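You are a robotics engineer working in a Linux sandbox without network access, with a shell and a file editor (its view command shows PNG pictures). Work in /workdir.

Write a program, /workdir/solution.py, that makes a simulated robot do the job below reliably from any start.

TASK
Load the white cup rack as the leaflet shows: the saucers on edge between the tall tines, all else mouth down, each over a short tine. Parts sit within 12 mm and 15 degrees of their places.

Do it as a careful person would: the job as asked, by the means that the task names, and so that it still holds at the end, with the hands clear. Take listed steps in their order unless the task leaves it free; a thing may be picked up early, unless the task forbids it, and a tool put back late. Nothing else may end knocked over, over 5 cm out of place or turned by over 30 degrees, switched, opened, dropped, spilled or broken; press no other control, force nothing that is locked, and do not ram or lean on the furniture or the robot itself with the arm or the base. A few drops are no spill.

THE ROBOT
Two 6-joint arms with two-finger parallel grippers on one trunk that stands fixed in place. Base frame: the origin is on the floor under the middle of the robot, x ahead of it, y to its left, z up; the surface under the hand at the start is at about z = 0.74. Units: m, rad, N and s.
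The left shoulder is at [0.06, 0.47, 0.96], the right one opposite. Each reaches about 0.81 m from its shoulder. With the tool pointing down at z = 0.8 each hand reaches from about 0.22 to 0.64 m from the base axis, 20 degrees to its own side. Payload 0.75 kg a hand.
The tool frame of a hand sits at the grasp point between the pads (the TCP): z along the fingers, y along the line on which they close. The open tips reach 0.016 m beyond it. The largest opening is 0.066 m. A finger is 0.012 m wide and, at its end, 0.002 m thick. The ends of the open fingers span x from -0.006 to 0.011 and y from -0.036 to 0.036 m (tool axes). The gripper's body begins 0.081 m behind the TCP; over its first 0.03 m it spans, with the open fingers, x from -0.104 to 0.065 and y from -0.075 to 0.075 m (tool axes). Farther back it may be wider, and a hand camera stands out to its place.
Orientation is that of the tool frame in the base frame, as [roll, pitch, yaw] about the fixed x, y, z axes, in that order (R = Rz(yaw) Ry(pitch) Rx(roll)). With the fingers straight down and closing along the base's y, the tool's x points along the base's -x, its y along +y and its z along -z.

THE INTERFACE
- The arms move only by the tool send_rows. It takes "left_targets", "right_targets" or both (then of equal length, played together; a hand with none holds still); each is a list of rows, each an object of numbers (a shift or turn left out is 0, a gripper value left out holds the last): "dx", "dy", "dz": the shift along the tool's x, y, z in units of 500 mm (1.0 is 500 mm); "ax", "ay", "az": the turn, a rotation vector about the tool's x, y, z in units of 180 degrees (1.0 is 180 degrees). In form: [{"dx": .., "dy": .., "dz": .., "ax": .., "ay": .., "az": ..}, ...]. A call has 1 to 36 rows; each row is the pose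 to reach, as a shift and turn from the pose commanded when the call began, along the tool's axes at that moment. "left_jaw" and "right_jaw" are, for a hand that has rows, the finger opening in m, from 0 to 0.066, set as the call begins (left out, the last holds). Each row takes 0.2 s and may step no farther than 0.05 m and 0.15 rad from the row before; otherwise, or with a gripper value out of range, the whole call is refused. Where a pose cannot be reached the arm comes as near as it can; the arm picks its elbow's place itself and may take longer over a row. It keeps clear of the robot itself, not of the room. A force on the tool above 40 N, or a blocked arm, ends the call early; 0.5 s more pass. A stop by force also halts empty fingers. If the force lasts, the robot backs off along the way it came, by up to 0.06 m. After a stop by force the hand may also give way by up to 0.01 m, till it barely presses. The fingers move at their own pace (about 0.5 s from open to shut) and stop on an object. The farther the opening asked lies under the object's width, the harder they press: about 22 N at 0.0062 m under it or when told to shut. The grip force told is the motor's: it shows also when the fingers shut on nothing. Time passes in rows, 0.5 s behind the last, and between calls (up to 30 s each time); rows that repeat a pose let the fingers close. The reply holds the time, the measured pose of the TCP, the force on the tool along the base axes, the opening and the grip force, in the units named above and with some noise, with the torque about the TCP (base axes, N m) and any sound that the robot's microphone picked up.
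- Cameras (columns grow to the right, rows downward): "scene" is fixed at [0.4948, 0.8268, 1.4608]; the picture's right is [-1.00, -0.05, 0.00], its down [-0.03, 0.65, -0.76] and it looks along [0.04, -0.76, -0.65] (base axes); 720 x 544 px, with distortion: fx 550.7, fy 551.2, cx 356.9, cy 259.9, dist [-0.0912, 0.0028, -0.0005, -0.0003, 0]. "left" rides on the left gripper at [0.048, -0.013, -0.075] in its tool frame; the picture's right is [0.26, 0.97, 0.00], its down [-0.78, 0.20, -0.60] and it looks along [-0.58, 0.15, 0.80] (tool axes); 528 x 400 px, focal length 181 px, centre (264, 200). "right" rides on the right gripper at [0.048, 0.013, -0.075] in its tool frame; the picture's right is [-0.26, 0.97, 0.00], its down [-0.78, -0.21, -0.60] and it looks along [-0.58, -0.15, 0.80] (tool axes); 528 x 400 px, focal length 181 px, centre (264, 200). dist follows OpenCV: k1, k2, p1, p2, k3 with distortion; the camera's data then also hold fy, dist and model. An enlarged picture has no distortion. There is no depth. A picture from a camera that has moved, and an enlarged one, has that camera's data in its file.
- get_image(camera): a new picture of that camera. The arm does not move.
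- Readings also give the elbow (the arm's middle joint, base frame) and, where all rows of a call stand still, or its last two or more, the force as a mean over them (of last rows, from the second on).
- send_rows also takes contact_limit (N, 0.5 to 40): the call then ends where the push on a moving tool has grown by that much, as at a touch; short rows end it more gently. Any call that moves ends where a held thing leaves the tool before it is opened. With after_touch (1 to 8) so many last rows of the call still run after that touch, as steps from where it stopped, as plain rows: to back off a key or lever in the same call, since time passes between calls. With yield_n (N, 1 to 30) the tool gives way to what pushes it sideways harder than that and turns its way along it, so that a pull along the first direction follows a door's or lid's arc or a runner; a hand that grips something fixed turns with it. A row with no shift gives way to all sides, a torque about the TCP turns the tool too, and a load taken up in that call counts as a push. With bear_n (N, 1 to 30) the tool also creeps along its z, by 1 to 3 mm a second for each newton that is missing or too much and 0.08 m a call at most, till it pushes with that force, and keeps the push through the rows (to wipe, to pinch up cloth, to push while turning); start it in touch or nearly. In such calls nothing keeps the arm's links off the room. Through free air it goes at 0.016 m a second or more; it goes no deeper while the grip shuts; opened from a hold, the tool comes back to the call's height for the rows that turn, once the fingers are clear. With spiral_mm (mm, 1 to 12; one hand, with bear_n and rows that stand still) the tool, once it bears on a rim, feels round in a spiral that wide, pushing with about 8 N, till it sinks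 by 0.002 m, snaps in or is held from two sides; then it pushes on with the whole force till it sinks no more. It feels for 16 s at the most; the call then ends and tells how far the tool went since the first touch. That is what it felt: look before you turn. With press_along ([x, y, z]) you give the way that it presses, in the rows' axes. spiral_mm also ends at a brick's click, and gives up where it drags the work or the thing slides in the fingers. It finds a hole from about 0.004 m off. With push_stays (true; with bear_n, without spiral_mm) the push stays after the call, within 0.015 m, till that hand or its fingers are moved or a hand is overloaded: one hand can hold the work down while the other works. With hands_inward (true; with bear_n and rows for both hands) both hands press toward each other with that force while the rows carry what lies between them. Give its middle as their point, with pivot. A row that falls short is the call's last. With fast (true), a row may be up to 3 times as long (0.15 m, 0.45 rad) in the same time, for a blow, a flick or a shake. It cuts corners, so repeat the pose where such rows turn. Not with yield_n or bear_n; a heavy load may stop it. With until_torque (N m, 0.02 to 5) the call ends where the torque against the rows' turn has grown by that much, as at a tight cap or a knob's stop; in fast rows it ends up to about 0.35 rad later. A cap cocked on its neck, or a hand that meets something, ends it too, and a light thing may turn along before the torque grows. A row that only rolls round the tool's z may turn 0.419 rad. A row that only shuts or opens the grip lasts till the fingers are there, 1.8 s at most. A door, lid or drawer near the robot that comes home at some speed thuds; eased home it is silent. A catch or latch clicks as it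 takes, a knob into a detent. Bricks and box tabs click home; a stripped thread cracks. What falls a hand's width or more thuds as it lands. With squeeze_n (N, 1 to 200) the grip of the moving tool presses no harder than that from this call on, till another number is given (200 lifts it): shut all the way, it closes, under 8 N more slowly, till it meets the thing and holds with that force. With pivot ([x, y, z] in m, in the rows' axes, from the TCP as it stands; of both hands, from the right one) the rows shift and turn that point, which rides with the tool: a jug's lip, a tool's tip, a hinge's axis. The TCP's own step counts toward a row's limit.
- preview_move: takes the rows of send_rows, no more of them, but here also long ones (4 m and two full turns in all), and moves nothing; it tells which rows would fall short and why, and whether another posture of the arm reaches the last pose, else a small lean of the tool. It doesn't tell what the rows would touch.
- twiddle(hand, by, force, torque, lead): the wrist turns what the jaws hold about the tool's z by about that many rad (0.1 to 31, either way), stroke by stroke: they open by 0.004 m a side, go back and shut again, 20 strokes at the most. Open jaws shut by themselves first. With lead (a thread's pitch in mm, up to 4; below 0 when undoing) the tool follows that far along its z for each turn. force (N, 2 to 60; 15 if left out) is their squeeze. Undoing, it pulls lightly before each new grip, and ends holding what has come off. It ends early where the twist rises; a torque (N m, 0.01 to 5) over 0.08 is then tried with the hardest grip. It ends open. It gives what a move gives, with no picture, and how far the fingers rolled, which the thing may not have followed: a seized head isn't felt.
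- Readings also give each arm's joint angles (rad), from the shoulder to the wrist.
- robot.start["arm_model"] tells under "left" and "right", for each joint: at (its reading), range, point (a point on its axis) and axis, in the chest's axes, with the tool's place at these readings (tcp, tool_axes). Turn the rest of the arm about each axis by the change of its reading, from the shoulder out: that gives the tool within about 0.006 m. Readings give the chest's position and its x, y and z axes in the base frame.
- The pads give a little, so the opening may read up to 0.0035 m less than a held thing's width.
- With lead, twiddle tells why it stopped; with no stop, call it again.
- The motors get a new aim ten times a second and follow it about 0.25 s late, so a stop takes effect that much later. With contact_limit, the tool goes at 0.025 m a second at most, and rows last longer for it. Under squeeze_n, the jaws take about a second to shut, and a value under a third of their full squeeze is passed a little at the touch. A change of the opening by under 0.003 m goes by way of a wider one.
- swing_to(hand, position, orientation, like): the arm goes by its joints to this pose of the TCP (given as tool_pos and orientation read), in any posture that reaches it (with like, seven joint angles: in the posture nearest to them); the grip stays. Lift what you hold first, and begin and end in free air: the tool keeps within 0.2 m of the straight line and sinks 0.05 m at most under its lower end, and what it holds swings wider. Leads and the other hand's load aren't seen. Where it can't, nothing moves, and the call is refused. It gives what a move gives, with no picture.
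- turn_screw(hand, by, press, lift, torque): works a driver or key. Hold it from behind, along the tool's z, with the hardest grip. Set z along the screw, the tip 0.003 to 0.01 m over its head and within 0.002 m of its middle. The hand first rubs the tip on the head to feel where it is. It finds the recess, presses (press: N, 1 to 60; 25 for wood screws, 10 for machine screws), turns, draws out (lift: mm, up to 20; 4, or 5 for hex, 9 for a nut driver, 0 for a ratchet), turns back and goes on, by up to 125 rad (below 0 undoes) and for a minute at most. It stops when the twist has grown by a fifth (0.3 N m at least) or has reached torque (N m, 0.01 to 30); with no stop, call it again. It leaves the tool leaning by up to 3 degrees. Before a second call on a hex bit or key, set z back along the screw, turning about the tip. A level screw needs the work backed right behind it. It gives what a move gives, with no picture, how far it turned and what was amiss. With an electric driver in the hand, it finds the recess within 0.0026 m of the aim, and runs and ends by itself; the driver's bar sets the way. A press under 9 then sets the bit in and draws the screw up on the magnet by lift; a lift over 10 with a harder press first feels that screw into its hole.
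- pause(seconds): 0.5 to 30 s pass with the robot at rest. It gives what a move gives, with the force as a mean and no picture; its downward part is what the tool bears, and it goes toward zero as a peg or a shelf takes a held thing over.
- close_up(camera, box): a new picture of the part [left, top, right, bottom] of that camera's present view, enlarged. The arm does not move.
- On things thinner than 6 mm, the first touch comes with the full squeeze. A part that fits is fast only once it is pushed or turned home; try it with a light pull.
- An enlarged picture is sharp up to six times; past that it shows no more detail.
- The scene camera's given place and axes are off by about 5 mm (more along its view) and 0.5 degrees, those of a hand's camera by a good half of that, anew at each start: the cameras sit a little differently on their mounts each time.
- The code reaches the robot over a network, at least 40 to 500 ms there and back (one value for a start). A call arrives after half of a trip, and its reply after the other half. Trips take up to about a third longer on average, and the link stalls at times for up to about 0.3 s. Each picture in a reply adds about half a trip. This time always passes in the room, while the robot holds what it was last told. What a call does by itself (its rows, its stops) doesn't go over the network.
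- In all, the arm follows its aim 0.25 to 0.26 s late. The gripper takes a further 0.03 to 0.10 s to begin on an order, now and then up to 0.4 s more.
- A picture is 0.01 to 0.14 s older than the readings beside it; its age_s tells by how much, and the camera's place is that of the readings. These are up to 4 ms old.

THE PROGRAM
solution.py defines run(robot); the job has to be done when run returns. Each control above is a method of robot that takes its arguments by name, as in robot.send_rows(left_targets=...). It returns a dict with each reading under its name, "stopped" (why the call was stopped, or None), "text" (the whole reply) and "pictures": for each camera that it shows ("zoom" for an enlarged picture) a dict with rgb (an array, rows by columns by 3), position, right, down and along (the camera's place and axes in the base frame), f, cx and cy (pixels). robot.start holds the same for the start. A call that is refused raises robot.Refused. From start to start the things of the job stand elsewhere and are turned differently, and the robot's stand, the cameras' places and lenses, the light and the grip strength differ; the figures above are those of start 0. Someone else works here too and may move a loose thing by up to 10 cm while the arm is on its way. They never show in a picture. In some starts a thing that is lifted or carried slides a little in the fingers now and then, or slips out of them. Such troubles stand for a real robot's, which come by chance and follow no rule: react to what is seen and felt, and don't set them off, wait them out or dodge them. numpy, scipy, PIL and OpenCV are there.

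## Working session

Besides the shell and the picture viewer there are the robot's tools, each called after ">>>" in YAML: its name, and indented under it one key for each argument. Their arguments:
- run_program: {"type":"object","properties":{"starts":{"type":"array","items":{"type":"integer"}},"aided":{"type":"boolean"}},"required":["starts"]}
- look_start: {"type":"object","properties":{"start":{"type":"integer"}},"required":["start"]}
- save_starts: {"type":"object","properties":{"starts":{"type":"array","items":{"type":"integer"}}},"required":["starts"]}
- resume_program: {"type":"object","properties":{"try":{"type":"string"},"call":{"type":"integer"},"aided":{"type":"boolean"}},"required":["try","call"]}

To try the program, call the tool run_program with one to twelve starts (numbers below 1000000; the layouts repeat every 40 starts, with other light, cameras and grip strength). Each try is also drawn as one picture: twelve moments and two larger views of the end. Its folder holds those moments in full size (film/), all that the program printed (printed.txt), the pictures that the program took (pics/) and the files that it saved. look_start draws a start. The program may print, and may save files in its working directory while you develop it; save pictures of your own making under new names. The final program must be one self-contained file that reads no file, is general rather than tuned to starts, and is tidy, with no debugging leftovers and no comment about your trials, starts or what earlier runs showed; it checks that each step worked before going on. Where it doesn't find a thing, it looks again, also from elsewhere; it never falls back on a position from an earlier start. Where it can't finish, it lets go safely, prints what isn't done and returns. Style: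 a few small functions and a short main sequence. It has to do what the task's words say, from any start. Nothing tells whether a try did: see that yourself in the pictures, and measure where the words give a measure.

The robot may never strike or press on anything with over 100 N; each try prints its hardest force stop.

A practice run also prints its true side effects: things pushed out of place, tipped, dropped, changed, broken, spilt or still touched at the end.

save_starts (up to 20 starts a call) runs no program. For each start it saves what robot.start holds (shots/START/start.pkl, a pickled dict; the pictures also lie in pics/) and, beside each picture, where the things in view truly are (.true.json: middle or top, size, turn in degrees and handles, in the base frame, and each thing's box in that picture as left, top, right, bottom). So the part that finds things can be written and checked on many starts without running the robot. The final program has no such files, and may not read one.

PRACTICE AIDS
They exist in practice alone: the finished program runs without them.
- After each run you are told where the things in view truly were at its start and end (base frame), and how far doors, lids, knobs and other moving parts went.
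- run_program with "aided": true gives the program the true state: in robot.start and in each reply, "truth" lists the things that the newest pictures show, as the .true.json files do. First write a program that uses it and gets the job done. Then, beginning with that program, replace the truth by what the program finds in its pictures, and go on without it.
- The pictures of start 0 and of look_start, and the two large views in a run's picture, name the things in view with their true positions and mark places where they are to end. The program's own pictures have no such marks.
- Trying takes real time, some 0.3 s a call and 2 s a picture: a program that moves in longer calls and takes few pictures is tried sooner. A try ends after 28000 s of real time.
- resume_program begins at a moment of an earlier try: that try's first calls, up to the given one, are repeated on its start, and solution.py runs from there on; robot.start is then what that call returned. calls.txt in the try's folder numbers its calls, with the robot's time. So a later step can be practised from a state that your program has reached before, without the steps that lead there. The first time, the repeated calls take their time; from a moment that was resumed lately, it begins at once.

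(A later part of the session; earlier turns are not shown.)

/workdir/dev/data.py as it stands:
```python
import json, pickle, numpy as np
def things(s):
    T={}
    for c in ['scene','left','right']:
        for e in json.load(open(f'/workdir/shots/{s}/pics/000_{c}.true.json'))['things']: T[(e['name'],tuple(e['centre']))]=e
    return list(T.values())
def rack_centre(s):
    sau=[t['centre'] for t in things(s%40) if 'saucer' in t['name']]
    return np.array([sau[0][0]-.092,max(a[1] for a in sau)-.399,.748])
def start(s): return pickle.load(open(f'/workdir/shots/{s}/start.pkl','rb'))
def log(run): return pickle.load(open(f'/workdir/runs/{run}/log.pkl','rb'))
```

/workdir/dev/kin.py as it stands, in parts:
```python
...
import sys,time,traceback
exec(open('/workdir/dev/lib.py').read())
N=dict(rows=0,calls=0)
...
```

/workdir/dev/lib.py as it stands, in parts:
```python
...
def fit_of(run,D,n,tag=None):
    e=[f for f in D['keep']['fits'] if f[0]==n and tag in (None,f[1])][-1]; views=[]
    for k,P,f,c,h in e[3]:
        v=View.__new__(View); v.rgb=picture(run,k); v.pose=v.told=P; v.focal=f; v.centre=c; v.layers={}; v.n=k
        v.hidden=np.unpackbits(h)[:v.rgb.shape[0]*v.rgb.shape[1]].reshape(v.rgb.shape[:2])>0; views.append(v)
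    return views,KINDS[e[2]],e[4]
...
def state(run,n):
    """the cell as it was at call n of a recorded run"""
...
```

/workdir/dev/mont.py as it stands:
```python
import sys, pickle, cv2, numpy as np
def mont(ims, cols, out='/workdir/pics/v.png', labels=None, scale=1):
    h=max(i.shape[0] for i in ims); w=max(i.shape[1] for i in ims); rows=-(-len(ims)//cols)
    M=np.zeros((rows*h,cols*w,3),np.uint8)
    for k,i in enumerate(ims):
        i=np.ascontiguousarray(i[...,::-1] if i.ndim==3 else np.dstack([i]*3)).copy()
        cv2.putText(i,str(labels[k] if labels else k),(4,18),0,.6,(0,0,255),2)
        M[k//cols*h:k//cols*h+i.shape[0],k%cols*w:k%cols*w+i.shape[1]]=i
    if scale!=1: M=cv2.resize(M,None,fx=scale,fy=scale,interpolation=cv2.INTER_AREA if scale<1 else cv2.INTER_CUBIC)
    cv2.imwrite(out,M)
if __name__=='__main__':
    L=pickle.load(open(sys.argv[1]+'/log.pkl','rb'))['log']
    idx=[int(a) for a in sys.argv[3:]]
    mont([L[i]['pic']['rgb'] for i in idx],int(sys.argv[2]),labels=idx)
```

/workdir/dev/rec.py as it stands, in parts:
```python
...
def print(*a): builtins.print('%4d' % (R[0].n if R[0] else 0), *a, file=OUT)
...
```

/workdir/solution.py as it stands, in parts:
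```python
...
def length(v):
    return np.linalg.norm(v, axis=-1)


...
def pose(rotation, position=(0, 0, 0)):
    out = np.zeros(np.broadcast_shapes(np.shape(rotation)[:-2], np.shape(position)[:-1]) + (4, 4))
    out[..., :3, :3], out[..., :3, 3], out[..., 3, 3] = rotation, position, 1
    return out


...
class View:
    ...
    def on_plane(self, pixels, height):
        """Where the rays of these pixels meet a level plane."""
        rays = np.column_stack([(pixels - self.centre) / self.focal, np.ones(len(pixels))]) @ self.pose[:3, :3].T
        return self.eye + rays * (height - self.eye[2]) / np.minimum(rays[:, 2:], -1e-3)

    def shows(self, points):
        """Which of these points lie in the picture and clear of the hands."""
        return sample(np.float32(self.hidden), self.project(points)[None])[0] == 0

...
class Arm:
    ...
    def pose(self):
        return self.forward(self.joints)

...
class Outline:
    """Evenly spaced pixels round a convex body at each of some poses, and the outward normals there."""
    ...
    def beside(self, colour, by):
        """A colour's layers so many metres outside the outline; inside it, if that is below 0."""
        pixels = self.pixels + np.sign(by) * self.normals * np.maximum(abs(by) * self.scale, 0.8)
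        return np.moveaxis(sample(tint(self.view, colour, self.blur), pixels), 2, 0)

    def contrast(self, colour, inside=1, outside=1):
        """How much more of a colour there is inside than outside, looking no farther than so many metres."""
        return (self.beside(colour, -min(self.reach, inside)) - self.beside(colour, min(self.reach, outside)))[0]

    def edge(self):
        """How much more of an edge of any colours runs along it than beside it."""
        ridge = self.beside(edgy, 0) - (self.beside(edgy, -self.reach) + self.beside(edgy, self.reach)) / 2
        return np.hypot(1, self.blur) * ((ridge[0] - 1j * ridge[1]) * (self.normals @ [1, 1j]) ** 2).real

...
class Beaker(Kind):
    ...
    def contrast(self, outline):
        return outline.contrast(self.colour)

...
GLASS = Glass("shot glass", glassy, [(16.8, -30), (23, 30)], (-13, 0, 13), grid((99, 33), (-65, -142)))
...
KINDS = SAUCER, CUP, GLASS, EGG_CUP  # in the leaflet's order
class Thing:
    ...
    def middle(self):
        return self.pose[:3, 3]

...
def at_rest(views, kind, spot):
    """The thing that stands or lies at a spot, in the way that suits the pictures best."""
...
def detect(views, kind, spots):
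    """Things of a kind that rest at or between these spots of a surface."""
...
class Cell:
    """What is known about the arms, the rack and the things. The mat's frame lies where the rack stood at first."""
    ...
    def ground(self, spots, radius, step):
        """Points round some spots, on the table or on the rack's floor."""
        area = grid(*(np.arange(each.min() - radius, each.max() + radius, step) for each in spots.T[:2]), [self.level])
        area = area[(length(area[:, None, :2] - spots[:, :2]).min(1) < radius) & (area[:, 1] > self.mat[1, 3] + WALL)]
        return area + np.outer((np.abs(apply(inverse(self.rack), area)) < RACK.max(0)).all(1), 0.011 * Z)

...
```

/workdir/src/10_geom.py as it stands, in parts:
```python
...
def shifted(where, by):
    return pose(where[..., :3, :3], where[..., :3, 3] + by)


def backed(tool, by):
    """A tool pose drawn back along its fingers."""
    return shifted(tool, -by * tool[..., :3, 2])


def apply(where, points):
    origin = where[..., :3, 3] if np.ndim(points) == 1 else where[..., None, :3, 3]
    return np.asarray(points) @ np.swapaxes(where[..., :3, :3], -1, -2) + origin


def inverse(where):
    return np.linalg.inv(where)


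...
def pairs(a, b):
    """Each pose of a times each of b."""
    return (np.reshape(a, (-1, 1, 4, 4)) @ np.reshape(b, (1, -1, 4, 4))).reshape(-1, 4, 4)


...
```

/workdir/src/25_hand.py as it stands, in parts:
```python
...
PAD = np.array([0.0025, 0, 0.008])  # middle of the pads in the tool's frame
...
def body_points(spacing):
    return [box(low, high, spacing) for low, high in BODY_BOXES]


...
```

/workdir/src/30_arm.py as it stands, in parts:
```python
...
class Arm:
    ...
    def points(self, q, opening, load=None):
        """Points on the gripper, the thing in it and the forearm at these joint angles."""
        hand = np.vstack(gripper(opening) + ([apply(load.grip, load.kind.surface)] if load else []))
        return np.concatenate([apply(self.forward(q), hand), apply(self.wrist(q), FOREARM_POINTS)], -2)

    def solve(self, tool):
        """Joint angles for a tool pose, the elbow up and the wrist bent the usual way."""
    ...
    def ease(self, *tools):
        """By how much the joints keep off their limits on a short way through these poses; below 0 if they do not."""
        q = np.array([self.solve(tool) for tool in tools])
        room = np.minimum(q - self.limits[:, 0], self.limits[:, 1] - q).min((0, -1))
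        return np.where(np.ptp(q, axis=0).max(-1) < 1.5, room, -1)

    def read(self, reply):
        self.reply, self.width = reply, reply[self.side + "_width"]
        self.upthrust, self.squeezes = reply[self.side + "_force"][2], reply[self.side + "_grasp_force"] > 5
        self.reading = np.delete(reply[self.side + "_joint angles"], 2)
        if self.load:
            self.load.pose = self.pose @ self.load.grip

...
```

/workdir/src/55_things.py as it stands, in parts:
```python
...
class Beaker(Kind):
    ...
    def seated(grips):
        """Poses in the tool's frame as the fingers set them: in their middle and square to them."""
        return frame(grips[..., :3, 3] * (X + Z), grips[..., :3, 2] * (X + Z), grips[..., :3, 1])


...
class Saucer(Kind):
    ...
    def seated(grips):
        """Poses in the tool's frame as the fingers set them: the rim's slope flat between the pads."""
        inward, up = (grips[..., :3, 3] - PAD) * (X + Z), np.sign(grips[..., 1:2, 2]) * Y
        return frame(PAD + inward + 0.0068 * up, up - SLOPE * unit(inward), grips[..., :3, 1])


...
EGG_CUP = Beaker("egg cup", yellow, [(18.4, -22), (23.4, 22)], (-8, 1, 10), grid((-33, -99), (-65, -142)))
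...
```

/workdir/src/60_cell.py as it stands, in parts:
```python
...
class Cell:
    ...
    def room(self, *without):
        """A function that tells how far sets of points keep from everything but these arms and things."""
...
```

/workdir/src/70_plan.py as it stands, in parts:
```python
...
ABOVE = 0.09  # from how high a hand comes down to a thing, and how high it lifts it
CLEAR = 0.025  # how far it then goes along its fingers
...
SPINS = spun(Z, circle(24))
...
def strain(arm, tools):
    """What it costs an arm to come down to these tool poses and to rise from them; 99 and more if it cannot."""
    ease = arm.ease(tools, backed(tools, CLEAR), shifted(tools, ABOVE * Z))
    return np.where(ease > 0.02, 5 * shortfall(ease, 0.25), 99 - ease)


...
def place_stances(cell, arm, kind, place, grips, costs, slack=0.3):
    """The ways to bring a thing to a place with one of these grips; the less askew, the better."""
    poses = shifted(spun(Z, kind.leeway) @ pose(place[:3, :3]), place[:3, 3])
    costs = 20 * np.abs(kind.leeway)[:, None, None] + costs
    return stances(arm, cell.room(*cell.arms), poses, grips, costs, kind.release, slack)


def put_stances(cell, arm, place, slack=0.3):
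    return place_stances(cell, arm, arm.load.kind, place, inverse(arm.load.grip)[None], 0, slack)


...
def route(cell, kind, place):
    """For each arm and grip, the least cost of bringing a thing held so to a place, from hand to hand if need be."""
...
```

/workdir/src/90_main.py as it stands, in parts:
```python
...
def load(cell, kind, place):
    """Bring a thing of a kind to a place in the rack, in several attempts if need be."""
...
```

```bash
cd /workdir; cat src/70_plan.py; awk '$1>=1026 && $1<=1064' runs/031_start170/out.txt | cut -c1-190 | grep -v "made way"; awk '$1>=567 && $1<=688' runs/031_start170/out.txt | cut -c1-150 | grep  "check\|put\|hando"
```

```text
# ---------------------------------------------------------------- choosing grips

ABOVE = 0.09  # from how high a hand comes down to a thing, and how high it lifts it
CLEAR = 0.025  # how far it then goes along its fingers
AWAY = 0.075  # from how far a hand comes to the other's load
HANDOVER = 2  # what it costs to change hands
SPINS = spun(Z, circle(24))
ATTITUDES = pairs(pairs(spun(Z, circle(12)), spun(Y, np.radians([90, 110, 135, 160]))), spun(Z, circle(12)))


def strain(arm, tools):
    """What it costs an arm to come down to these tool poses and to rise from them; 99 and more if it cannot."""
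    ease = arm.ease(tools, backed(tools, CLEAR), shifted(tools, ABOVE * Z))
    return np.where(ease > 0.02, 5 * shortfall(ease, 0.25), 99 - ease)


def stances(arm, room, poses, grips, costs, opening, slack=0.3):
    """The ways to come down to a thing at one of these poses with one of these grips, up to `slack` above the cheapest.

    Gives their costs, their tool poses and their grips' indices, the best first."""
    tools, found = pairs(pairs(poses, SPINS), grips), []
    postures, costs = arm.solve(tools), np.broadcast_to(costs, (len(poses), len(SPINS), len(grips))).ravel()
    costs = (costs + strain(arm, tools) + angle(tools[:, :3, 2], -Z) ** 2 + 0.1 * np.abs(postures[:, 5])
             + 8 * shortfall(1 - np.abs(tools[:, 2, 1]), 0.8))
    order = np.argsort(costs)[:min((costs < 99).sum(), 600)]
    for batch in (order[first:first + 30] for first in range(0, len(order), 30)):
        if found and costs[batch[0]] > min(found)[0] + slack:
            break
        points = arm.points(postures[batch], opening)
        free = np.min([room(points), room(points[:, ::2] + 0.02 * Z),
                       room(points[:, 1::2] - CLEAR * tools[batch, None, :3, 2])], 0)
        close = (free > 0.003) & (free < 0.01)  # so close that a wire might pass between the points
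        free[close] = np.minimum(free[close], room(apply(tools[batch[close]], np.vstack(body_points(0.004)))))
        found += [(costs[i] + 12 * shortfall(each, 0.013), i) for i, each in zip(batch, free) if each > 0.003]
    return [(cost, tools[i], i % len(grips)) for cost, i in sorted(found) if cost <= min(found)[0] + slack]


def by_the_tips(arm, room, thing, roll, opening):
    """The best way to take a beaker in a cramped spot, and its cost: askew, near an end or with the very fingertips."""
    axis, (ahead, aside, _) = thing.pose[:3, 2], thing.middle - arm.shoulder

    def tools(steps):
        heading, tilt, twist, height, depth, _ = (steps * [0.6, 0.5, 0.7, 0.025, 0.012, 0]).T
        turned = spun(Z, np.arctan2(aside, ahead) + heading) @ spun(Y, 2.5 + tilt) @ spun(Z, roll + twist)
        return shifted(turned, thing.middle + np.outer(height, axis)) @ moved(-PAD - np.outer(depth, Z))

    def cost(steps, _=None):
        tool = tools(steps)
        pad, hand = apply(inverse(thing.pose) @ tool, PAD), np.vstack(gripper(opening, 0.006))
        poor = np.array([length(pad[:, :2]) / 0.01, tool[:, :3, 1] @ axis / 0.27,
                         (np.abs(pad[:, 2]) - thing.kind.height / 2 + 0.016).clip(0) / 0.011])
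        costs = np.minimum(strain(arm, tool), 12 - 200 * arm.ease(tool).clip(max=0.02)) + (poor ** 2 + poor ** 8).sum(0)
        free = np.zeros((len(tool), len(hand)))
        free[costs < 30] = room(apply(tool[costs < 30], hand)[..., None, :])
        return costs + 15 * shortfall(free.min(1), 0.013) + shortfall(free, 0.006).sum(1).clip(0, 40) ** 0.5 * 8

    best = descend(cost, range(16), 150)
    return cost(best)[0], tools(best)[0]


def pick_stance(cell, thing, onward):
    """The best way to pick a thing up, or None: its cost, the tool's pose and the fingers' opening."""
    kind, arm, room = thing.kind, cell.nearer(thing.middle), cell.room(*cell.arms, thing)
    ways = stances(arm, room, thing.pose[None], kind.grips, onward[arm], kind.opening, 0.3 + cell.unrest)
    cramped = not ways or ways[0][0] > onward[arm][ways[0][2]] + 6
    ways = [(cost, tool, kind.opening) for cost, tool, _ in ways]
    for roll in circle(2) if cramped and kind is not SAUCER else []:
        cost, tool = by_the_tips(arm, room, thing, roll, kind.release + 0.004)
        ways += [(cost + onward[arm].min() + HANDOVER, tool, kind.release + 0.004)] * int(cost < 16)
    return min(ways, key=lambda way: way[0] + cell.whim(), default=None)


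def place_stances(cell, arm, kind, place, grips, costs, slack=0.3):
    """The ways to bring a thing to a place with one of these grips; the less askew, the better."""
    poses = shifted(spun(Z, kind.leeway) @ pose(place[:3, :3]), place[:3, 3])
    costs = 20 * np.abs(kind.leeway)[:, None, None] + costs
    return stances(arm, cell.room(*cell.arms), poses, grips, costs, kind.release, slack)


def put_stances(cell, arm, place, slack=0.3):
    return place_stances(cell, arm, arm.load.kind, place, inverse(arm.load.grip)[None], 0, slack)


def passing(kind, held, grips):
    """What it costs to pass a thing from a grip to each of these: the nearer the hands come and go, the more."""
    hand, steps = np.vstack(gripper(kind.opening) + gripper(kind.release - 0.012)[:2]), np.linspace(0, AWAY, 4)
    tree = cKDTree(np.vstack([apply(backed(held, step), hand) for step in steps]), balanced_tree=False)
    free = np.full(len(grips), 0.015)
    for step in steps:
        gaps = tree.query(apply(backed(grips[free > 0.004], step), hand[::2]), distance_upper_bound=0.015)[0]
        free[free > 0.004] = np.minimum(free[free > 0.004], gaps.min(1))
    return np.where(free > 0.004, HANDOVER + 6 * shortfall(free, 0.015), np.inf)


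@cache
def passings(kind):
    """The least cost of passing a thing from each of its grips to each other one."""
    grips = kind.grips[::2]
    costs = [passing(kind, held, pairs(SPINS[:13:2], grips)).reshape(-1, len(grips)).min(0) for held in grips]
    return np.kron(costs, np.ones((2, 2)))


def route(cell, kind, place):
    """For each arm and grip, the least cost of bringing a thing held so to a place, from hand to hand if need be."""
    costs = {arm: np.full(len(kind.grips), np.inf) for arm in cell.arms}
    for arm in cell.arms:
        for cost, _, index in place_stances(cell, arm, kind, place, kind.grips, kind.grip_costs, 3)[::-1]:
            costs[arm][index] = cost
    for arm in 3 * cell.arms:
        costs[arm] = np.minimum(costs[arm], kind.grip_costs + (passings(kind) + costs[cell.other(arm)]).min(1))
    return costs


def next_grips(cell, holder, place, onward):
    """The grips with which the other hand should take a thing, and their costs; none if the holder should put it."""
    kind, grips = holder.load.kind, pairs(SPINS[::2], holder.load.kind.grips)
    costs = passing(kind, inverse(holder.load.grip), grips) + np.tile(onward[cell.other(holder)], len(SPINS) // 2)
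    direct = put_stances(cell, holder, place)
    if direct and direct[0][0] < costs.min():
        return []
    if costs.min() == np.inf:
        raise Trouble(f"there is no way to bring the {kind.name} to its place")
    return [(costs[i], grips[i]) for i in np.argsort(costs)[:60] if costs[i] < costs.min() + 2]


def meeting_poses(cell):
    """Tool poses low over the rack, in which a hand may offer a thing."""
    spots = apply(cell.rack, grid((-0.08, -0.02, 0.04), (-0.12, -0.06, 0, 0.06, 0.12), (0.15, 0.19, 0.24)))
    return pairs(moved(spots), ATTITUDES)


def meeting(cell, holder, tools, options, spare):
    """The best of these poses of the holder and of these grips of the taker, or None.

    The hands keep `spare` metres from everything else, and their joints keep off their limits accordingly."""
    thing, taker = holder.load, cell.other(holder)
    ease = holder.ease(tools, backed(tools, AWAY))
    tools, ease = tools[ease > 4 * spare], ease[ease > 4 * spare]
    if not len(tools) or not options:
        return None
    costs = (2 * shortfall(ease, 0.35) + 0.2 * np.abs(holder.solve(tools) - holder.joints).sum(1)
             + 8 * length(tools[:, :3, 3] - apply(cell.rack, [-0.03, 0, 0.05])))
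    takes = pairs(tools @ thing.grip, [grip for _, grip in options])
    ease = taker.ease(takes, backed(takes, AWAY))
    costs = (np.add.outer(costs, [cost for cost, _ in options]).ravel() + 2 * shortfall(ease, 0.35)
             + 0.1 * np.abs(taker.solve(takes)[:, 3:] - [0, 1, 0]).sum(1) + 99 * (ease < 4 * spare))
    room = cell.room(*cell.arms)
    for best in np.argsort(costs + cell.whim(len(costs)))[:min(1500, (costs < 99).sum())]:
        tool, take = tools[best // len(options)], takes[best]
        if all(room(arm.points(arm.solve(np.array([each, backed(each, AWAY)])), OPEN, arm.load)[:, ::3]).min() > spare
               for arm, each in ((holder, tool), (taker, take))):
            return tool, options[best % len(options)][1]
    return None
1026   check right w 43.2 moved [ 2.2 -0.2  0.3  0.6 -4.5  1.1] phi 10 h 11 off 0.3 fit 0.47 true-est [-1.3 -0.4  0.4](tool) tilt true 95 est 95 yaw 18
1029   before closing left true-est [-0.6  1.3  0.7](tool) tilt true 95 est 95 yaw 18
1030   closed left w 39.1 phi 150 h -9 off 2.4 tool tilt 59 true-est [-0.2 -1.8  0.4](tool) tilt true 96 est 95 yaw 18
1034  put
1038   check left w 39.1 moved [-0.9  1.5  1.3  1.7 -2.2  2.1] phi 152 h -10 off 3.3 fit 0.56 true-est [-1.  -0.9 -0.9](tool) tilt true 176 est 178 yaw -27
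1038  handover
1044   check left w 39.1 moved [ 0.5 -5.9 -1.8 -6.1  2.4  3.9] phi 149 h -9 off 4.1 fit 0.56 true-est [-0.4  1.1 -0.3](tool) tilt true 117 est 120 yaw 15
1044  put
1050   check left w 39.1 moved [-0.2  4.1  2.5  5.7 -0.2 -1.3] phi 150 h -9 off 0.9 fit 0.56 true-est [-0.8 -0.6 -0.8](tool) tilt true 176 est 174 yaw -25
1057     approach missed [-1.6  0.8 -4.9] [-0.6 -0.  -7.9  0.4  0.1  0. ] force [-7.9, 10.0, -0.4] q2 0.62
1060   letting go true-est [0.1 0.4 1. ] tilt true 178 est 180 yaw -23
1064   verified g cup [ 1.5 -1.1 -1.2  0.6  0.1  2.4] fit 0.68 true-est [-0.5  0.2  1.2] tilt true 180 est 179 yaw -23
1064 ==== load egg cup [ -33. -142.   30.] t 2564
 580  handover
 584   check right w 36.1 moved [-0.4 -1.2 -2.1  2.2 -0.3  2.7] phi 60 h -13 off 4.1 fit 0.51 true-est [ 0.8 -1.   0. ](tool) tilt true 28 est 28 yaw 
 584  handover
 595   check right w 36.2 moved [-6.2 -0.3  0.2  0.7  0.4 -0.7] phi 61 h -15 off 4.6 fit 0.41 true-est [1.3 0.1 0.8](tool) tilt true 130 est 130 yaw 2
 595  handover
 601   check right w 36.2 moved [ 1.6  1.7  1.  -1.   0.   1.3] phi 61 h -14 off 4.1 fit 0.50 true-est [ 0.  -0.8  0.3](tool) tilt true 28 est 27 yaw 
 601  handover
 610   check right w 36.2 moved [-5.1  1.9 -0.7 -0.5  0.6 -1.2] phi 62 h -15 off 4.6 fit 0.41 true-est [ 1.2 -0.9  0.6](tool) tilt true 130 est 131 ya
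 619  handover
 623   check left w 37.8 moved [-0.2 -2.7  0.  -1.3  5.1 -0.8] phi 175 h -12 off 1.2 fit 0.41 true-est [ 1.1  1.2 -1. ](tool) tilt true 135 est 136 ya
 633  handover
 637   check right w 40.6 moved [-1.7 -1.5  2.  -3.1  3.1 -2.5] phi 87 h 1 off 0.3 fit 0.53 true-est [-0.1 -0.3  0.2](tool) tilt true 70 est 69 yaw -1
 648  handover
 652   check left w 41.4 moved [-0.3  1.   0.1 -1.9  1.8 -2.9] phi 2 h 11 off 1.8 fit 0.56 true-est [ 0.5 -0.2  0.1](tool) tilt true 91 est 91 yaw -61
 662  put
 666   check right w 40.2 moved [ 3.2 -2.   4.4  0.6  1.   1.2] phi 134 h 0 off 1.9 fit 0.60 true-est [-0.7 -0.5 -0. ](tool) tilt true 178 est 179 yaw
```

```bash
cd /workdir; export OMP_NUM_THREADS=1 OPENBLAS_NUM_THREADS=1; cat src/25_hand.py; cat > /tmp/a.py <<'E'
exec(open('/workdir/dev/lib.py').read())
run='031_start170'
for n in (776,782,788,794,800,812,972,1004,1038):
    D,cell=state(run,n); arm=cell.arms[0]; place=cell.rack@EGG_CUP.places[0]
    g=arm.load.grip
    w=put_stances(cell,arm,place,1)
    w2=place_stances(cell,arm,EGG_CUP,place,inverse(EGG_CUP.seated(g))[None],0,1)
    tools=pairs(pairs(place[None],SPINS),inverse(g)[None]); room=cell.room(*cell.arms)
    st=strain(arm,tools); ok=st<99
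    pts=arm.points(arm.solve(tools[ok]),EGG_CUP.release)
    fr=room(pts); 
    fb=room(apply(tools[ok],np.vstack(body_points(.004))))
    print(n,(1000*(g[:3,3]-PAD)).round(1),g[:3,2].round(2),[round(c,1) for c,_,_ in w],'seated',[round(c,1) for c,_,_ in w2])
    print('    spins',np.nonzero(ok)[0],'ease',arm.ease(tools, backed(tools, CLEAR), shifted(tools, ABOVE * Z)).max().round(3),'strain',st[ok].round(1),'free',(1000*fr).round(1),(1000*fb).round(1))
    on=route(cell,EGG_CUP,place); print('    onward',[on[a].min().round(1) for a in cell.arms])
E
python3 /tmp/a.py | sed 's/np.float64//g'
```

```text
# ---------------------------------------------------------------- the gripper's shape

OPEN = 0.066
PAD = np.array([0.0025, 0, 0.008])  # middle of the pads in the tool's frame
FINGER = np.array([[16, -3, 8, 0, 2.5], [0, -6, 11, 0.5, 9], [-20, -13, 17, 2, 19], [-40, -22, 27, 3, 29],
                   [-50, -26, 31, 4, 30], [-76, -19, 22, 6, 28]]) / 1000  # z, x from and to, y inside and outside
BODY_BOXES = np.array([[[-22, -77, -102], [24, 77, -77]], [[24, -26, -94], [58, 26, -73]],
                       [[-36, -24, -230], [24, 24, -102]], [[-111, -22, -142], [-36, 22, -96]]]) / 1000


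@cache
def body_points(spacing):
    return [box(low, high, spacing) for low, high in BODY_BOXES]


@cache
def finger_points():
    """Points on the surface of a finger whose inner face lies at y = 0."""
    points = []
    for z in np.r_[np.arange(0.016, -0.03, -0.005), np.arange(-0.036, -0.077, -0.008)]:
        left, right, inner, outer = (np.interp(-z, -FINGER[:, 0], column) for column in FINGER.T[1:])
        corners = np.array([[left, inner, z], [right, inner, z], [right, outer, z], [left, outer, z]])
        points += [segment(a, b, 0.007)[1:] for a, b in zip(corners, np.roll(corners, 1, 0))]
    return np.vstack(points)


def gripper(opening, spacing=0.013):
    """Points on each of the gripper's convex parts, the fingers first."""
    return [(finger_points() + Y * opening / 2) * [1, side, 1] for side in (1, -1)] + body_points(spacing)
776 [3.9 2.1 7.4] [ 0.45 -0.04  0.89] [] seated []
    spins [] ease -0.111 strain [] free [] []
    onward [(2.1), (0.1)]
782 [ 3.1 -1.   7.5] [0.53 0.04 0.84] [(0.9), (1.3), (1.4)] seated [(0.9), (1.2), (1.6)]
    spins [20 21 22] ease 0.166 strain [0.9 0.6 1. ] free [21.4 19.  12.3] [24.  20.7 11.7]
    onward [(2.1), (0.1)]
788 [4.9 2.3 8.2] [ 0.48 -0.03  0.88] [] seated []
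    spins [22] ease 0.007 strain [99.] free [17.2] [23.]
    onward [(2.1), (0.1)]
794 [ 2.8 -0.9  7.3] [0.52 0.06 0.85] [(1.0), (1.4)] seated [(1.1), (1.3), (2.1)]
    spins [20 21 22] ease 0.155 strain [1.  0.7 1.3] free [20.5 18.  10.5] [24.9 20.7 10.2]
    onward [(2.1), (0.1)]
800 [4.2 1.9 7.4] [ 0.43 -0.05  0.9 ] [] seated []
    spins [] ease -0.111 strain [] free [] []
    onward [(2.1), (0.1)]
812 [4.7 1.8 8.2] [ 0.46 -0.03  0.89] [] seated []
    spins [] ease -0.111 strain [] free [] []
    onward [(2.1), (0.1)]
972 [4.1 0.9 5.3] [ 0.41 -0.03  0.91] [] seated []
    spins [] ease -0.111 strain [] free [] []
    onward [(2.1), (0.1)]
1004 [2.2 1.5 0.2] [0.4  0.02 0.92] [] seated []
    spins [] ease -0.111 strain [] free [] []
    onward [(2.1), (0.1)]
1038 [6.  2.8 8.1] [ 0.47 -0.01  0.88] [] seated []
    spins [] ease -0.111 strain [] free [] []
    onward [(2.1), (0.1)]
```

```bash
cd /workdir; export OMP_NUM_THREADS=1 OPENBLAS_NUM_THREADS=1
cat > dev/g1.py <<'E'
exec(open('/workdir/dev/lib.py').read())
import time
part=int(sys.argv[1]); out=[]
runs=[r.split('/')[-1] for a in ('028','029','031') for r in sorted(glob.glob('/workdir/runs/%s_start*'%a))][part::2]
GLASS.seen=0.2
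for run in runs:
    D=data.log(run); t0=time.time()
    for f in D['keep']['fits']:
        if f[1]=='scan' and KINDS[f[2]] is GLASS:
            n=f[0]; views,kind,poses=fit_of(run,D,n,'scan')
            cell=Cell.__new__(Cell); cell.rack=cell.mat=D['keep']['rack']; cell.level=cell.rack[2,3]-.003
            spots=np.array([v.on_plane(np.array([v.rgb.shape[1::-1]])/2,cell.level+.033)[0] for v in views[::2]])
            rad=.18 if length(views[0].eye-spots[0])>.32 else .11
            T=[]
            for v in views:
                for t in D['log'][v.n-1][2].get('truth') or []:
                    T.append((t['name'],apply(D['keep']['fix'],t['centre'])))
            for th in detect(views,GLASS,cell.ground(spots,rad,.01)):
                d=[(length(p-th.middle),nm) for nm,p in T] or [(1,'')]
                dg=min([a for a,nm in d if 'glass' in nm]+[1])
                out.append(dict(run=run,n=n,pose=th.pose,seen=th.seen,dg=dg,near=min(d),nv=len(views),ns=sum(v.shows(th.middle[None])[0] for v in views),at=apply(inverse(cell.rack),th.middle),rad=rad))
    print(run,len(out),round(time.time()-t0),flush=True)
    pickle.dump(out,open('/tmp/g%d.pkl'%part,'wb'))
E
(python3 dev/g1.py 0 > /tmp/g0.txt 2>&1 &); (python3 dev/g1.py 1 > /tmp/g1.txt 2>&1 &)
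cat > /tmp/a.py <<'E'
exec(open('/workdir/dev/lib.py').read())
run='031_start194'; D=data.log(run)
p=apply(D['keep']['fix'],[.405,-.572,.77])
for n in (86,146,699,748):
    views,kind,poses=fit_of(run,D,n,'scan'); vs=[v for v in views if v.shows(p[None])]
    t=at_rest(vs,GLASS,np.r_[p[:2],D['keep']['rack'][2,3]-.003])
    for v in vs:
        o=Outline(v,GLASS.hull,t.pose[None],.003); i=Outline(v,GLASS.hollow,t.pose[None],.003)
        a,b=o.beside(glassy,-.003),o.beside(glassy,.003)
        rgb=lambda r,g,b:[r,g,b]
        print(n,'outer %.2f edge %.2f inner %.2f'%tuple(np.nanmean(np.tanh(x)) for x in (GLASS.contrast(o),o.edge(),GLASS.contrast(i))),'diff',np.nanmean(a-b,(1,2)).round(2),'wood',np.nanpercentile(b[2],[10,50,90]).round(2),np.nanmean(o.beside(rgb,-.003)-o.beside(rgb,.003),(1,2)).round(3),np.nanmean(i.beside(rgb,-.003)-i.beside(rgb,.003),(1,2)).round(3),np.exp(np.nanmean(o.beside(rgb,.003),(1,2))).round()-8)
E
python3 /tmp/a.py; sleep 60; cat /tmp/g0.txt /tmp/g1.txt
```

```text
86 outer 0.38 edge 0.48 inner 0.41 diff [ 0.42  1.19 -0.11] wood [0.15 0.21 0.29] [-0.163 -0.108 -0.056] [-0.11  -0.047  0.012] [219. 204. 175.]
86 outer 0.48 edge 0.46 inner 0.48 diff [ 0.55  0.87 -0.06] wood [0.16 0.17 0.25] [-0.138 -0.097 -0.078] [-0.066 -0.024 -0.002] [226. 211. 185.]
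86 outer 0.39 edge 0.39 inner 0.78 diff [ 0.47  1.32 -0.12] wood [0.19 0.25 0.32] [-0.175 -0.112 -0.053] [-0.07   0.024  0.084] [204. 184. 156.]
146 outer 0.43 edge 0.41 inner 0.48 diff [ 0.49  1.12 -0.11] wood [0.17 0.22 0.31] [-0.136 -0.078 -0.028] [-0.059  0.     0.048] [222. 204. 175.]
146 outer 0.65 edge 0.16 inner 0.45 diff [ 0.85  0.53 -0.04] wood [-0.14  0.11  0.16] [-0.047 -0.005 -0.006] [0.032 0.053 0.044] [197. 192. 184.]
699 outer 0.47 edge 0.43 inner 0.56 diff [ 0.58  1.37 -0.15] wood [0.2  0.26 0.37] [-0.141 -0.066  0.004] [-0.067  0.011  0.076] [201. 181. 151.]
699 outer 0.58 edge 0.27 inner 0.52 diff [ 0.77  0.42 -0.07] wood [0.08 0.18 0.32] [0.032 0.082 0.099] [-0.023  0.017  0.025] [198. 184. 164.]
699 outer 0.45 edge 0.42 inner 0.65 diff [ 0.51  1.19 -0.09] wood [0.16 0.22 0.28] [-0.185 -0.133 -0.093] [-0.113 -0.039  0.009] [226. 208. 180.]
748 outer 0.37 edge 0.57 inner 0.62 diff [ 0.42  0.84 -0.03] wood [0.13 0.18 0.25] [-0.184 -0.158 -0.151] [-0.093 -0.036 -0.007] [216. 202. 178.]
748 outer 0.45 edge 0.31 inner 0.58 diff [ 0.53  0.5  -0.01] wood [-0.1   0.19  0.26] [-0.103 -0.081 -0.089] [-0.052 -0.021 -0.028] [200. 189. 170.]
028_start122 21 15
028_start127 49 18
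028_start144 68 11
028_start151 90 12
028_start125 12 11
028_start134 27 10
```

```bash
cd /workdir; export OMP_NUM_THREADS=1 OPENBLAS_NUM_THREADS=1; while pgrep -f dev/g1.py >/dev/null; do sleep 5; done; cat > dev/g2.py <<'E'
import pickle,numpy as np
np.set_printoptions(precision=2,suppress=True,linewidth=200)
C=sum((pickle.load(open('/tmp/g%d.pkl'%i,'rb')) for i in (0,1)),[])
loose=lambda c: not (abs(c['at'][0])<.15 and abs(c['at'][1])<.2)
T=[c for c in C if c['dg']<.012 and loose(c) and c['ns']>=2]
F=[c for c in C if c['near'][0]>.032 and c['dg']>.032]
print(len(T),np.percentile([c['seen'] for c in T],[0,1,2,5,10,25,50]))
for nv in (2,8): print(nv,np.percentile([c['seen'] for c in T if (c['nv']>2)==(nv>2)],[0,1,2,5,10,25,50]))
print(len(F),[(t,sum(c['seen']>t for c in F)) for t in (.25,.3,.33,.36,.39,.42,.45)])
for c in sorted(T,key=lambda c:c['seen'])[:14]: print('T',c['run'],c['n'],'%.2f'%c['seen'],c['nv'],c['ns'],(1000*c['at']).round())
for c in sorted(F,key=lambda c:-c['seen'])[:22]: print('F',c['run'],c['n'],'%.2f'%c['seen'],c['nv'],c['ns'],(1000*c['at']).round(),'%.0f %s'%(1000*c['near'][0],c['near'][1]),'tilt %.0f'%np.degrees(np.arccos(c['pose'][2,2])))
E
python3 dev/g2.py | sed 's/np.int64//g'; cp /tmp/g0.pkl /tmp/old0.pkl; cp /tmp/g1.pkl /tmp/old1.pkl
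```

```text
320 [0.37 0.37 0.39 0.44 0.48 0.53 0.6 ]
2 [0.37 0.39 0.4  0.48 0.51 0.58 0.63]
8 [0.37 0.38 0.38 0.42 0.45 0.5  0.56]
197 [(0.25, (128)), (0.3, (59)), (0.33, (26)), (0.36, (5)), (0.39, (0)), (0.42, (0)), (0.45, (0))]
T 031_start194 122 0.37 8 3 [ -75. -473.   21.]
T 031_start194 170 0.37 2 2 [ 261. -359.   20.]
T 031_start194 723 0.37 2 2 [ -75. -474.   21.]
T 031_start194 106 0.37 8 4 [ 261. -359.   20.]
T 031_start194 86 0.38 8 3 [ -75. -473.   21.]
T 031_start194 1009 0.38 8 3 [ -74. -473.   21.]
T 031_start194 106 0.39 8 3 [ -75. -474.   22.]
T 031_start194 1033 0.40 2 2 [ -75. -474.   22.]
T 028_start144 570 0.40 2 2 [  65. -534.   23.]
T 031_start194 699 0.40 8 3 [ -75. -473.   21.]
T 031_start194 146 0.40 2 2 [ -75. -473.   21.]
T 031_start410 83 0.42 8 4 [ 130. -477.   25.]
T 028_start127 81 0.42 6 3 [  72. -252.   31.]
T 031_start410 527 0.42 8 4 [ 130. -477.   23.]
F 031_start184 500 0.39 2 1 [-132. -424.   14.] 38 egg cup tilt 85
F 029_start158 444 0.37 2 2 [ 160. -410.    8.] 74 shot glass tilt 85
F 031_start194 166 0.37 2 2 [ 348. -134.    1.] 241 shot glass tilt 85
F 028_start151 597 0.37 2 2 [ 140. -425.   -2.] 73 shot glass tilt 84
F 031_start194 166 0.36 2 2 [ 345. -134.    5.] 239 shot glass tilt 84
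F 031_start194 1015 0.36 2 2 [ 65. 395.   4.] 257 espresso saucer tilt 83
F 029_start155 447 0.36 2 0 [ 327. -114.   -1.] 120 shot glass tilt 85
F 028_start146 517 0.35 2 1 [ 164. -323.   13.] 104 shot glass tilt 84
F 029_start186 585 0.35 2 1 [ 367. -203.   17.] 136 shot glass tilt 84
F 031_start194 1050 0.35 2 2 [232. -81.  11.] 136 shot glass tilt 85
F 028_start146 703 0.35 2 2 [ 274. -179.    8.] 130 shot glass tilt 84
F 031_start194 162 0.35 2 2 [232. -81.  12.] 278 shot glass tilt 84
F 031_start194 705 0.34 2 1 [ 61. 332.  12.] 194 espresso saucer tilt 84
F 028_start144 85 0.34 6 3 [-137. -420.   18.] 35 egg cup tilt 84
F 028_start146 943 0.34 2 2 [ 273. -126.    7.] 83 shot glass tilt 84
F 028_start146 681 0.34 2 2 [ 274. -126.    5.] 84 shot glass tilt 84
F 029_start141 576 0.34 2 1 [ 165. -360.   15.] 130 shot glass tilt 84
F 031_start194 705 0.34 2 2 [ 64. 396.  21.] 254 espresso saucer tilt 84
F 031_start194 1015 0.34 2 1 [ 62. 334.  10.] 196 espresso saucer tilt 86
F 031_start194 740 0.34 2 2 [233. -81.  10.] 137 shot glass tilt 85
F 028_start127 411 0.34 2 1 [ 140. -412.   13.] 137 shot glass tilt 86
F 029_start158 530 0.34 2 1 [ 155. -308.   18.] 91 shot glass tilt 84
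```

```bash
cd /workdir; export OMP_NUM_THREADS=1 OPENBLAS_NUM_THREADS=1; cat > dev/g3.py <<'E'
exec(open('/workdir/dev/lib.py').read())
from itertools import groupby
C=sum((pickle.load(open('/tmp/old%d.pkl'%i,'rb')) for i in (0,1)),[])
def raw(r,g,b):
    on_grey = g - 0.6 * r - 0.4 * b
    return np.where(cv2.dilate(np.uint8(on_grey > 0.22), np.ones((7, 7))) > 0, np.nan,[r,g,b])
for run,cs in groupby(C,key=lambda c:c['run']):
    D=data.log(run)
    for n,cc in groupby(cs,key=lambda c:c['n']):
        views,_,_=fit_of(run,D,n,'scan')
        for c in cc:
            I,O,E=[],[],[]
            for v in views:
                for h in (GLASS.hull,GLASS.hollow):
                    o=Outline(v,h,c['pose'][None],.003); I.append(o.beside(raw,-.003)[:,0]); O.append(o.beside(raw,.003)[:,0])
                    if h is GLASS.hull: E.append(o.edge()[0])
            c['I'],c['O'],c['E']=np.hstack(I),np.hstack(O),np.hstack(E)
pickle.dump(C,open('/tmp/raw.pkl','wb'))
E
python3 dev/g3.py
cat > dev/g4.py <<'E'
import pickle,numpy as np
np.set_printoptions(precision=2,suppress=True,linewidth=200)
C=pickle.load(open('/tmp/raw.pkl','rb'))
loose=lambda c: not (abs(c['at'][0])<.15 and abs(c['at'][1])<.2)
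T=[c for c in C if c['dg']<.012 and loose(c) and c['ns']>=2]
R=[c for c in C if c['dg']<.012 and not loose(c) and c['ns']>=2]
F=[c for c in C if c['near'][0]>.032 and c['dg']>.032]
def score(c,f):
    v=np.tanh(np.r_[f(c['I'],c['O']),c['E']]); return np.nansum(v)/(np.isfinite(v).sum()+.2*48*c['nv'])
def parts(I,O):
    r,g,b=I-O; return (g-.6*r-.4*b)/.03,(.5*g+.25*b-r)/.08,r-b,O[0]-O[2],g,O[1]
def old(I,O):
    G,W,dw,w,dg,og=parts(I,O); return np.where((w>.37)&(dw>-.4),W,G)
def v1(th,br,lim):
    def f(I,O):
        G,W,dw,w,dg,og=parts(I,O); return np.where(((w>.37)|(w>th)&(og>br)&(dg>lim))&(dw>-.4),W,G)
    return f
def v2(k,th,lim):
    def f(I,O):
        G,W,dw,w,dg,og=parts(I,O); return np.where((w+k*(og-5)>th)&(dw+k*dg>lim),W,G)
    return f
V={'old':old}
for th in (.1,.15): 
    for br in (5,5.15): V['v1',th,br]=v1(th,br,-.35)
for k in (.3,.5,.8):
    for th in (.2,.3,.37):
        for lim in (-.4,-.6): V['v2',k,th,lim]=v2(k,th,lim)
for k,f in V.items():
    t=np.array([score(c,f) for c in T]); r=np.array([score(c,f) for c in R]); x=np.array([score(c,f) for c in F]); up=np.array([abs(c['pose'][2,2])>.9 for c in F])
    print(k,'T',np.percentile(t,[0,1,2,5,10,50]),'R',np.percentile(r,[0,10,50]),'F',np.sort(x)[[-1,-5,-20]],'up',np.sort(x[up])[[-1,-2,-5]])
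E
python3 dev/g4.py
```

```text
old T [0.37 0.37 0.39 0.44 0.48 0.6 ] R [0.28 0.44 0.46] F [0.39 0.36 0.34] up [0.3  0.29 0.25]
('v1', 0.1, 5) T [0.4  0.44 0.47 0.49 0.51 0.61] R [0.28 0.44 0.46] F [0.39 0.36 0.33] up [0.29 0.29 0.25]
('v1', 0.1, 5.15) T [0.4  0.44 0.47 0.49 0.51 0.6 ] R [0.28 0.44 0.46] F [0.39 0.36 0.34] up [0.3  0.29 0.25]
('v1', 0.15, 5) T [0.4  0.44 0.47 0.49 0.51 0.61] R [0.28 0.44 0.46] F [0.39 0.36 0.34] up [0.29 0.29 0.25]
('v1', 0.15, 5.15) T [0.4  0.44 0.47 0.49 0.5  0.61] R [0.28 0.44 0.46] F [0.39 0.36 0.34] up [0.3  0.29 0.25]
('v2', 0.3, 0.2, -0.4) T [0.4  0.44 0.46 0.49 0.51 0.61] R [0.28 0.44 0.46] F [0.45 0.38 0.33] up [0.28 0.28 0.23]
('v2', 0.3, 0.2, -0.6) T [0.4  0.44 0.47 0.49 0.51 0.61] R [0.28 0.44 0.46] F [0.5  0.39 0.36] up [0.32 0.28 0.26]
('v2', 0.3, 0.3, -0.4) T [0.4  0.44 0.46 0.48 0.5  0.61] R [0.28 0.44 0.46] F [0.45 0.38 0.34] up [0.31 0.28 0.23]
('v2', 0.3, 0.3, -0.6) T [0.4  0.44 0.46 0.48 0.5  0.61] R [0.28 0.44 0.46] F [0.5  0.39 0.37] up [0.32 0.31 0.26]
('v2', 0.3, 0.37, -0.4) T [0.37 0.39 0.4  0.46 0.49 0.61] R [0.28 0.44 0.46] F [0.45 0.37 0.35] up [0.3  0.27 0.24]
('v2', 0.3, 0.37, -0.6) T [0.37 0.39 0.4  0.46 0.49 0.61] R [0.28 0.44 0.46] F [0.5  0.39 0.36] up [0.32 0.3  0.26]
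('v2', 0.5, 0.2, -0.4) T [0.4  0.44 0.47 0.49 0.51 0.61] R [0.28 0.44 0.46] F [0.51 0.39 0.33] up [0.3  0.26 0.22]
('v2', 0.5, 0.2, -0.6) T [0.4  0.44 0.47 0.49 0.51 0.61] R [0.29 0.44 0.47] F [0.51 0.4  0.34] up [0.3  0.27 0.25]
('v2', 0.5, 0.3, -0.4) T [0.37 0.44 0.47 0.49 0.51 0.61] R [0.28 0.44 0.46] F [0.5  0.38 0.34] up [0.3  0.26 0.24]
('v2', 0.5, 0.3, -0.6) T [0.37 0.44 0.47 0.49 0.51 0.61] R [0.28 0.44 0.46] F [0.5  0.38 0.35] up [0.3  0.27 0.24]
('v2', 0.5, 0.37, -0.4) T [0.36 0.44 0.45 0.47 0.5  0.61] R [0.28 0.44 0.46] F [0.49 0.37 0.33] up [0.31 0.26 0.21]
('v2', 0.5, 0.37, -0.6) T [0.36 0.44 0.45 0.47 0.5  0.61] R [0.28 0.44 0.46] F [0.49 0.37 0.34] up [0.31 0.27 0.22]
('v2', 0.8, 0.2, -0.4) T [0.35 0.44 0.47 0.48 0.5  0.6 ] R [0.29 0.44 0.46] F [0.5  0.38 0.33] up [0.3  0.24 0.21]
('v2', 0.8, 0.2, -0.6) T [0.37 0.44 0.47 0.49 0.51 0.61] R [0.29 0.44 0.47] F [0.5  0.39 0.33] up [0.3  0.26 0.21]
('v2', 0.8, 0.3, -0.4) T [0.32 0.44 0.47 0.48 0.5  0.6 ] R [0.28 0.44 0.46] F [0.46 0.37 0.33] up [0.3  0.24 0.2 ]
('v2', 0.8, 0.3, -0.6) T [0.35 0.44 0.47 0.49 0.51 0.61] R [0.29 0.44 0.46] F [0.46 0.37 0.33] up [0.3  0.26 0.21]
('v2', 0.8, 0.37, -0.4) T [0.3  0.44 0.47 0.48 0.5  0.59] R [0.28 0.44 0.46] F [0.43 0.37 0.33] up [0.3  0.25 0.2 ]
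('v2', 0.8, 0.37, -0.6) T [0.32 0.44 0.47 0.48 0.5  0.6 ] R [0.28 0.44 0.46] F [0.43 0.37 0.33] up [0.3  0.25 0.21]
```

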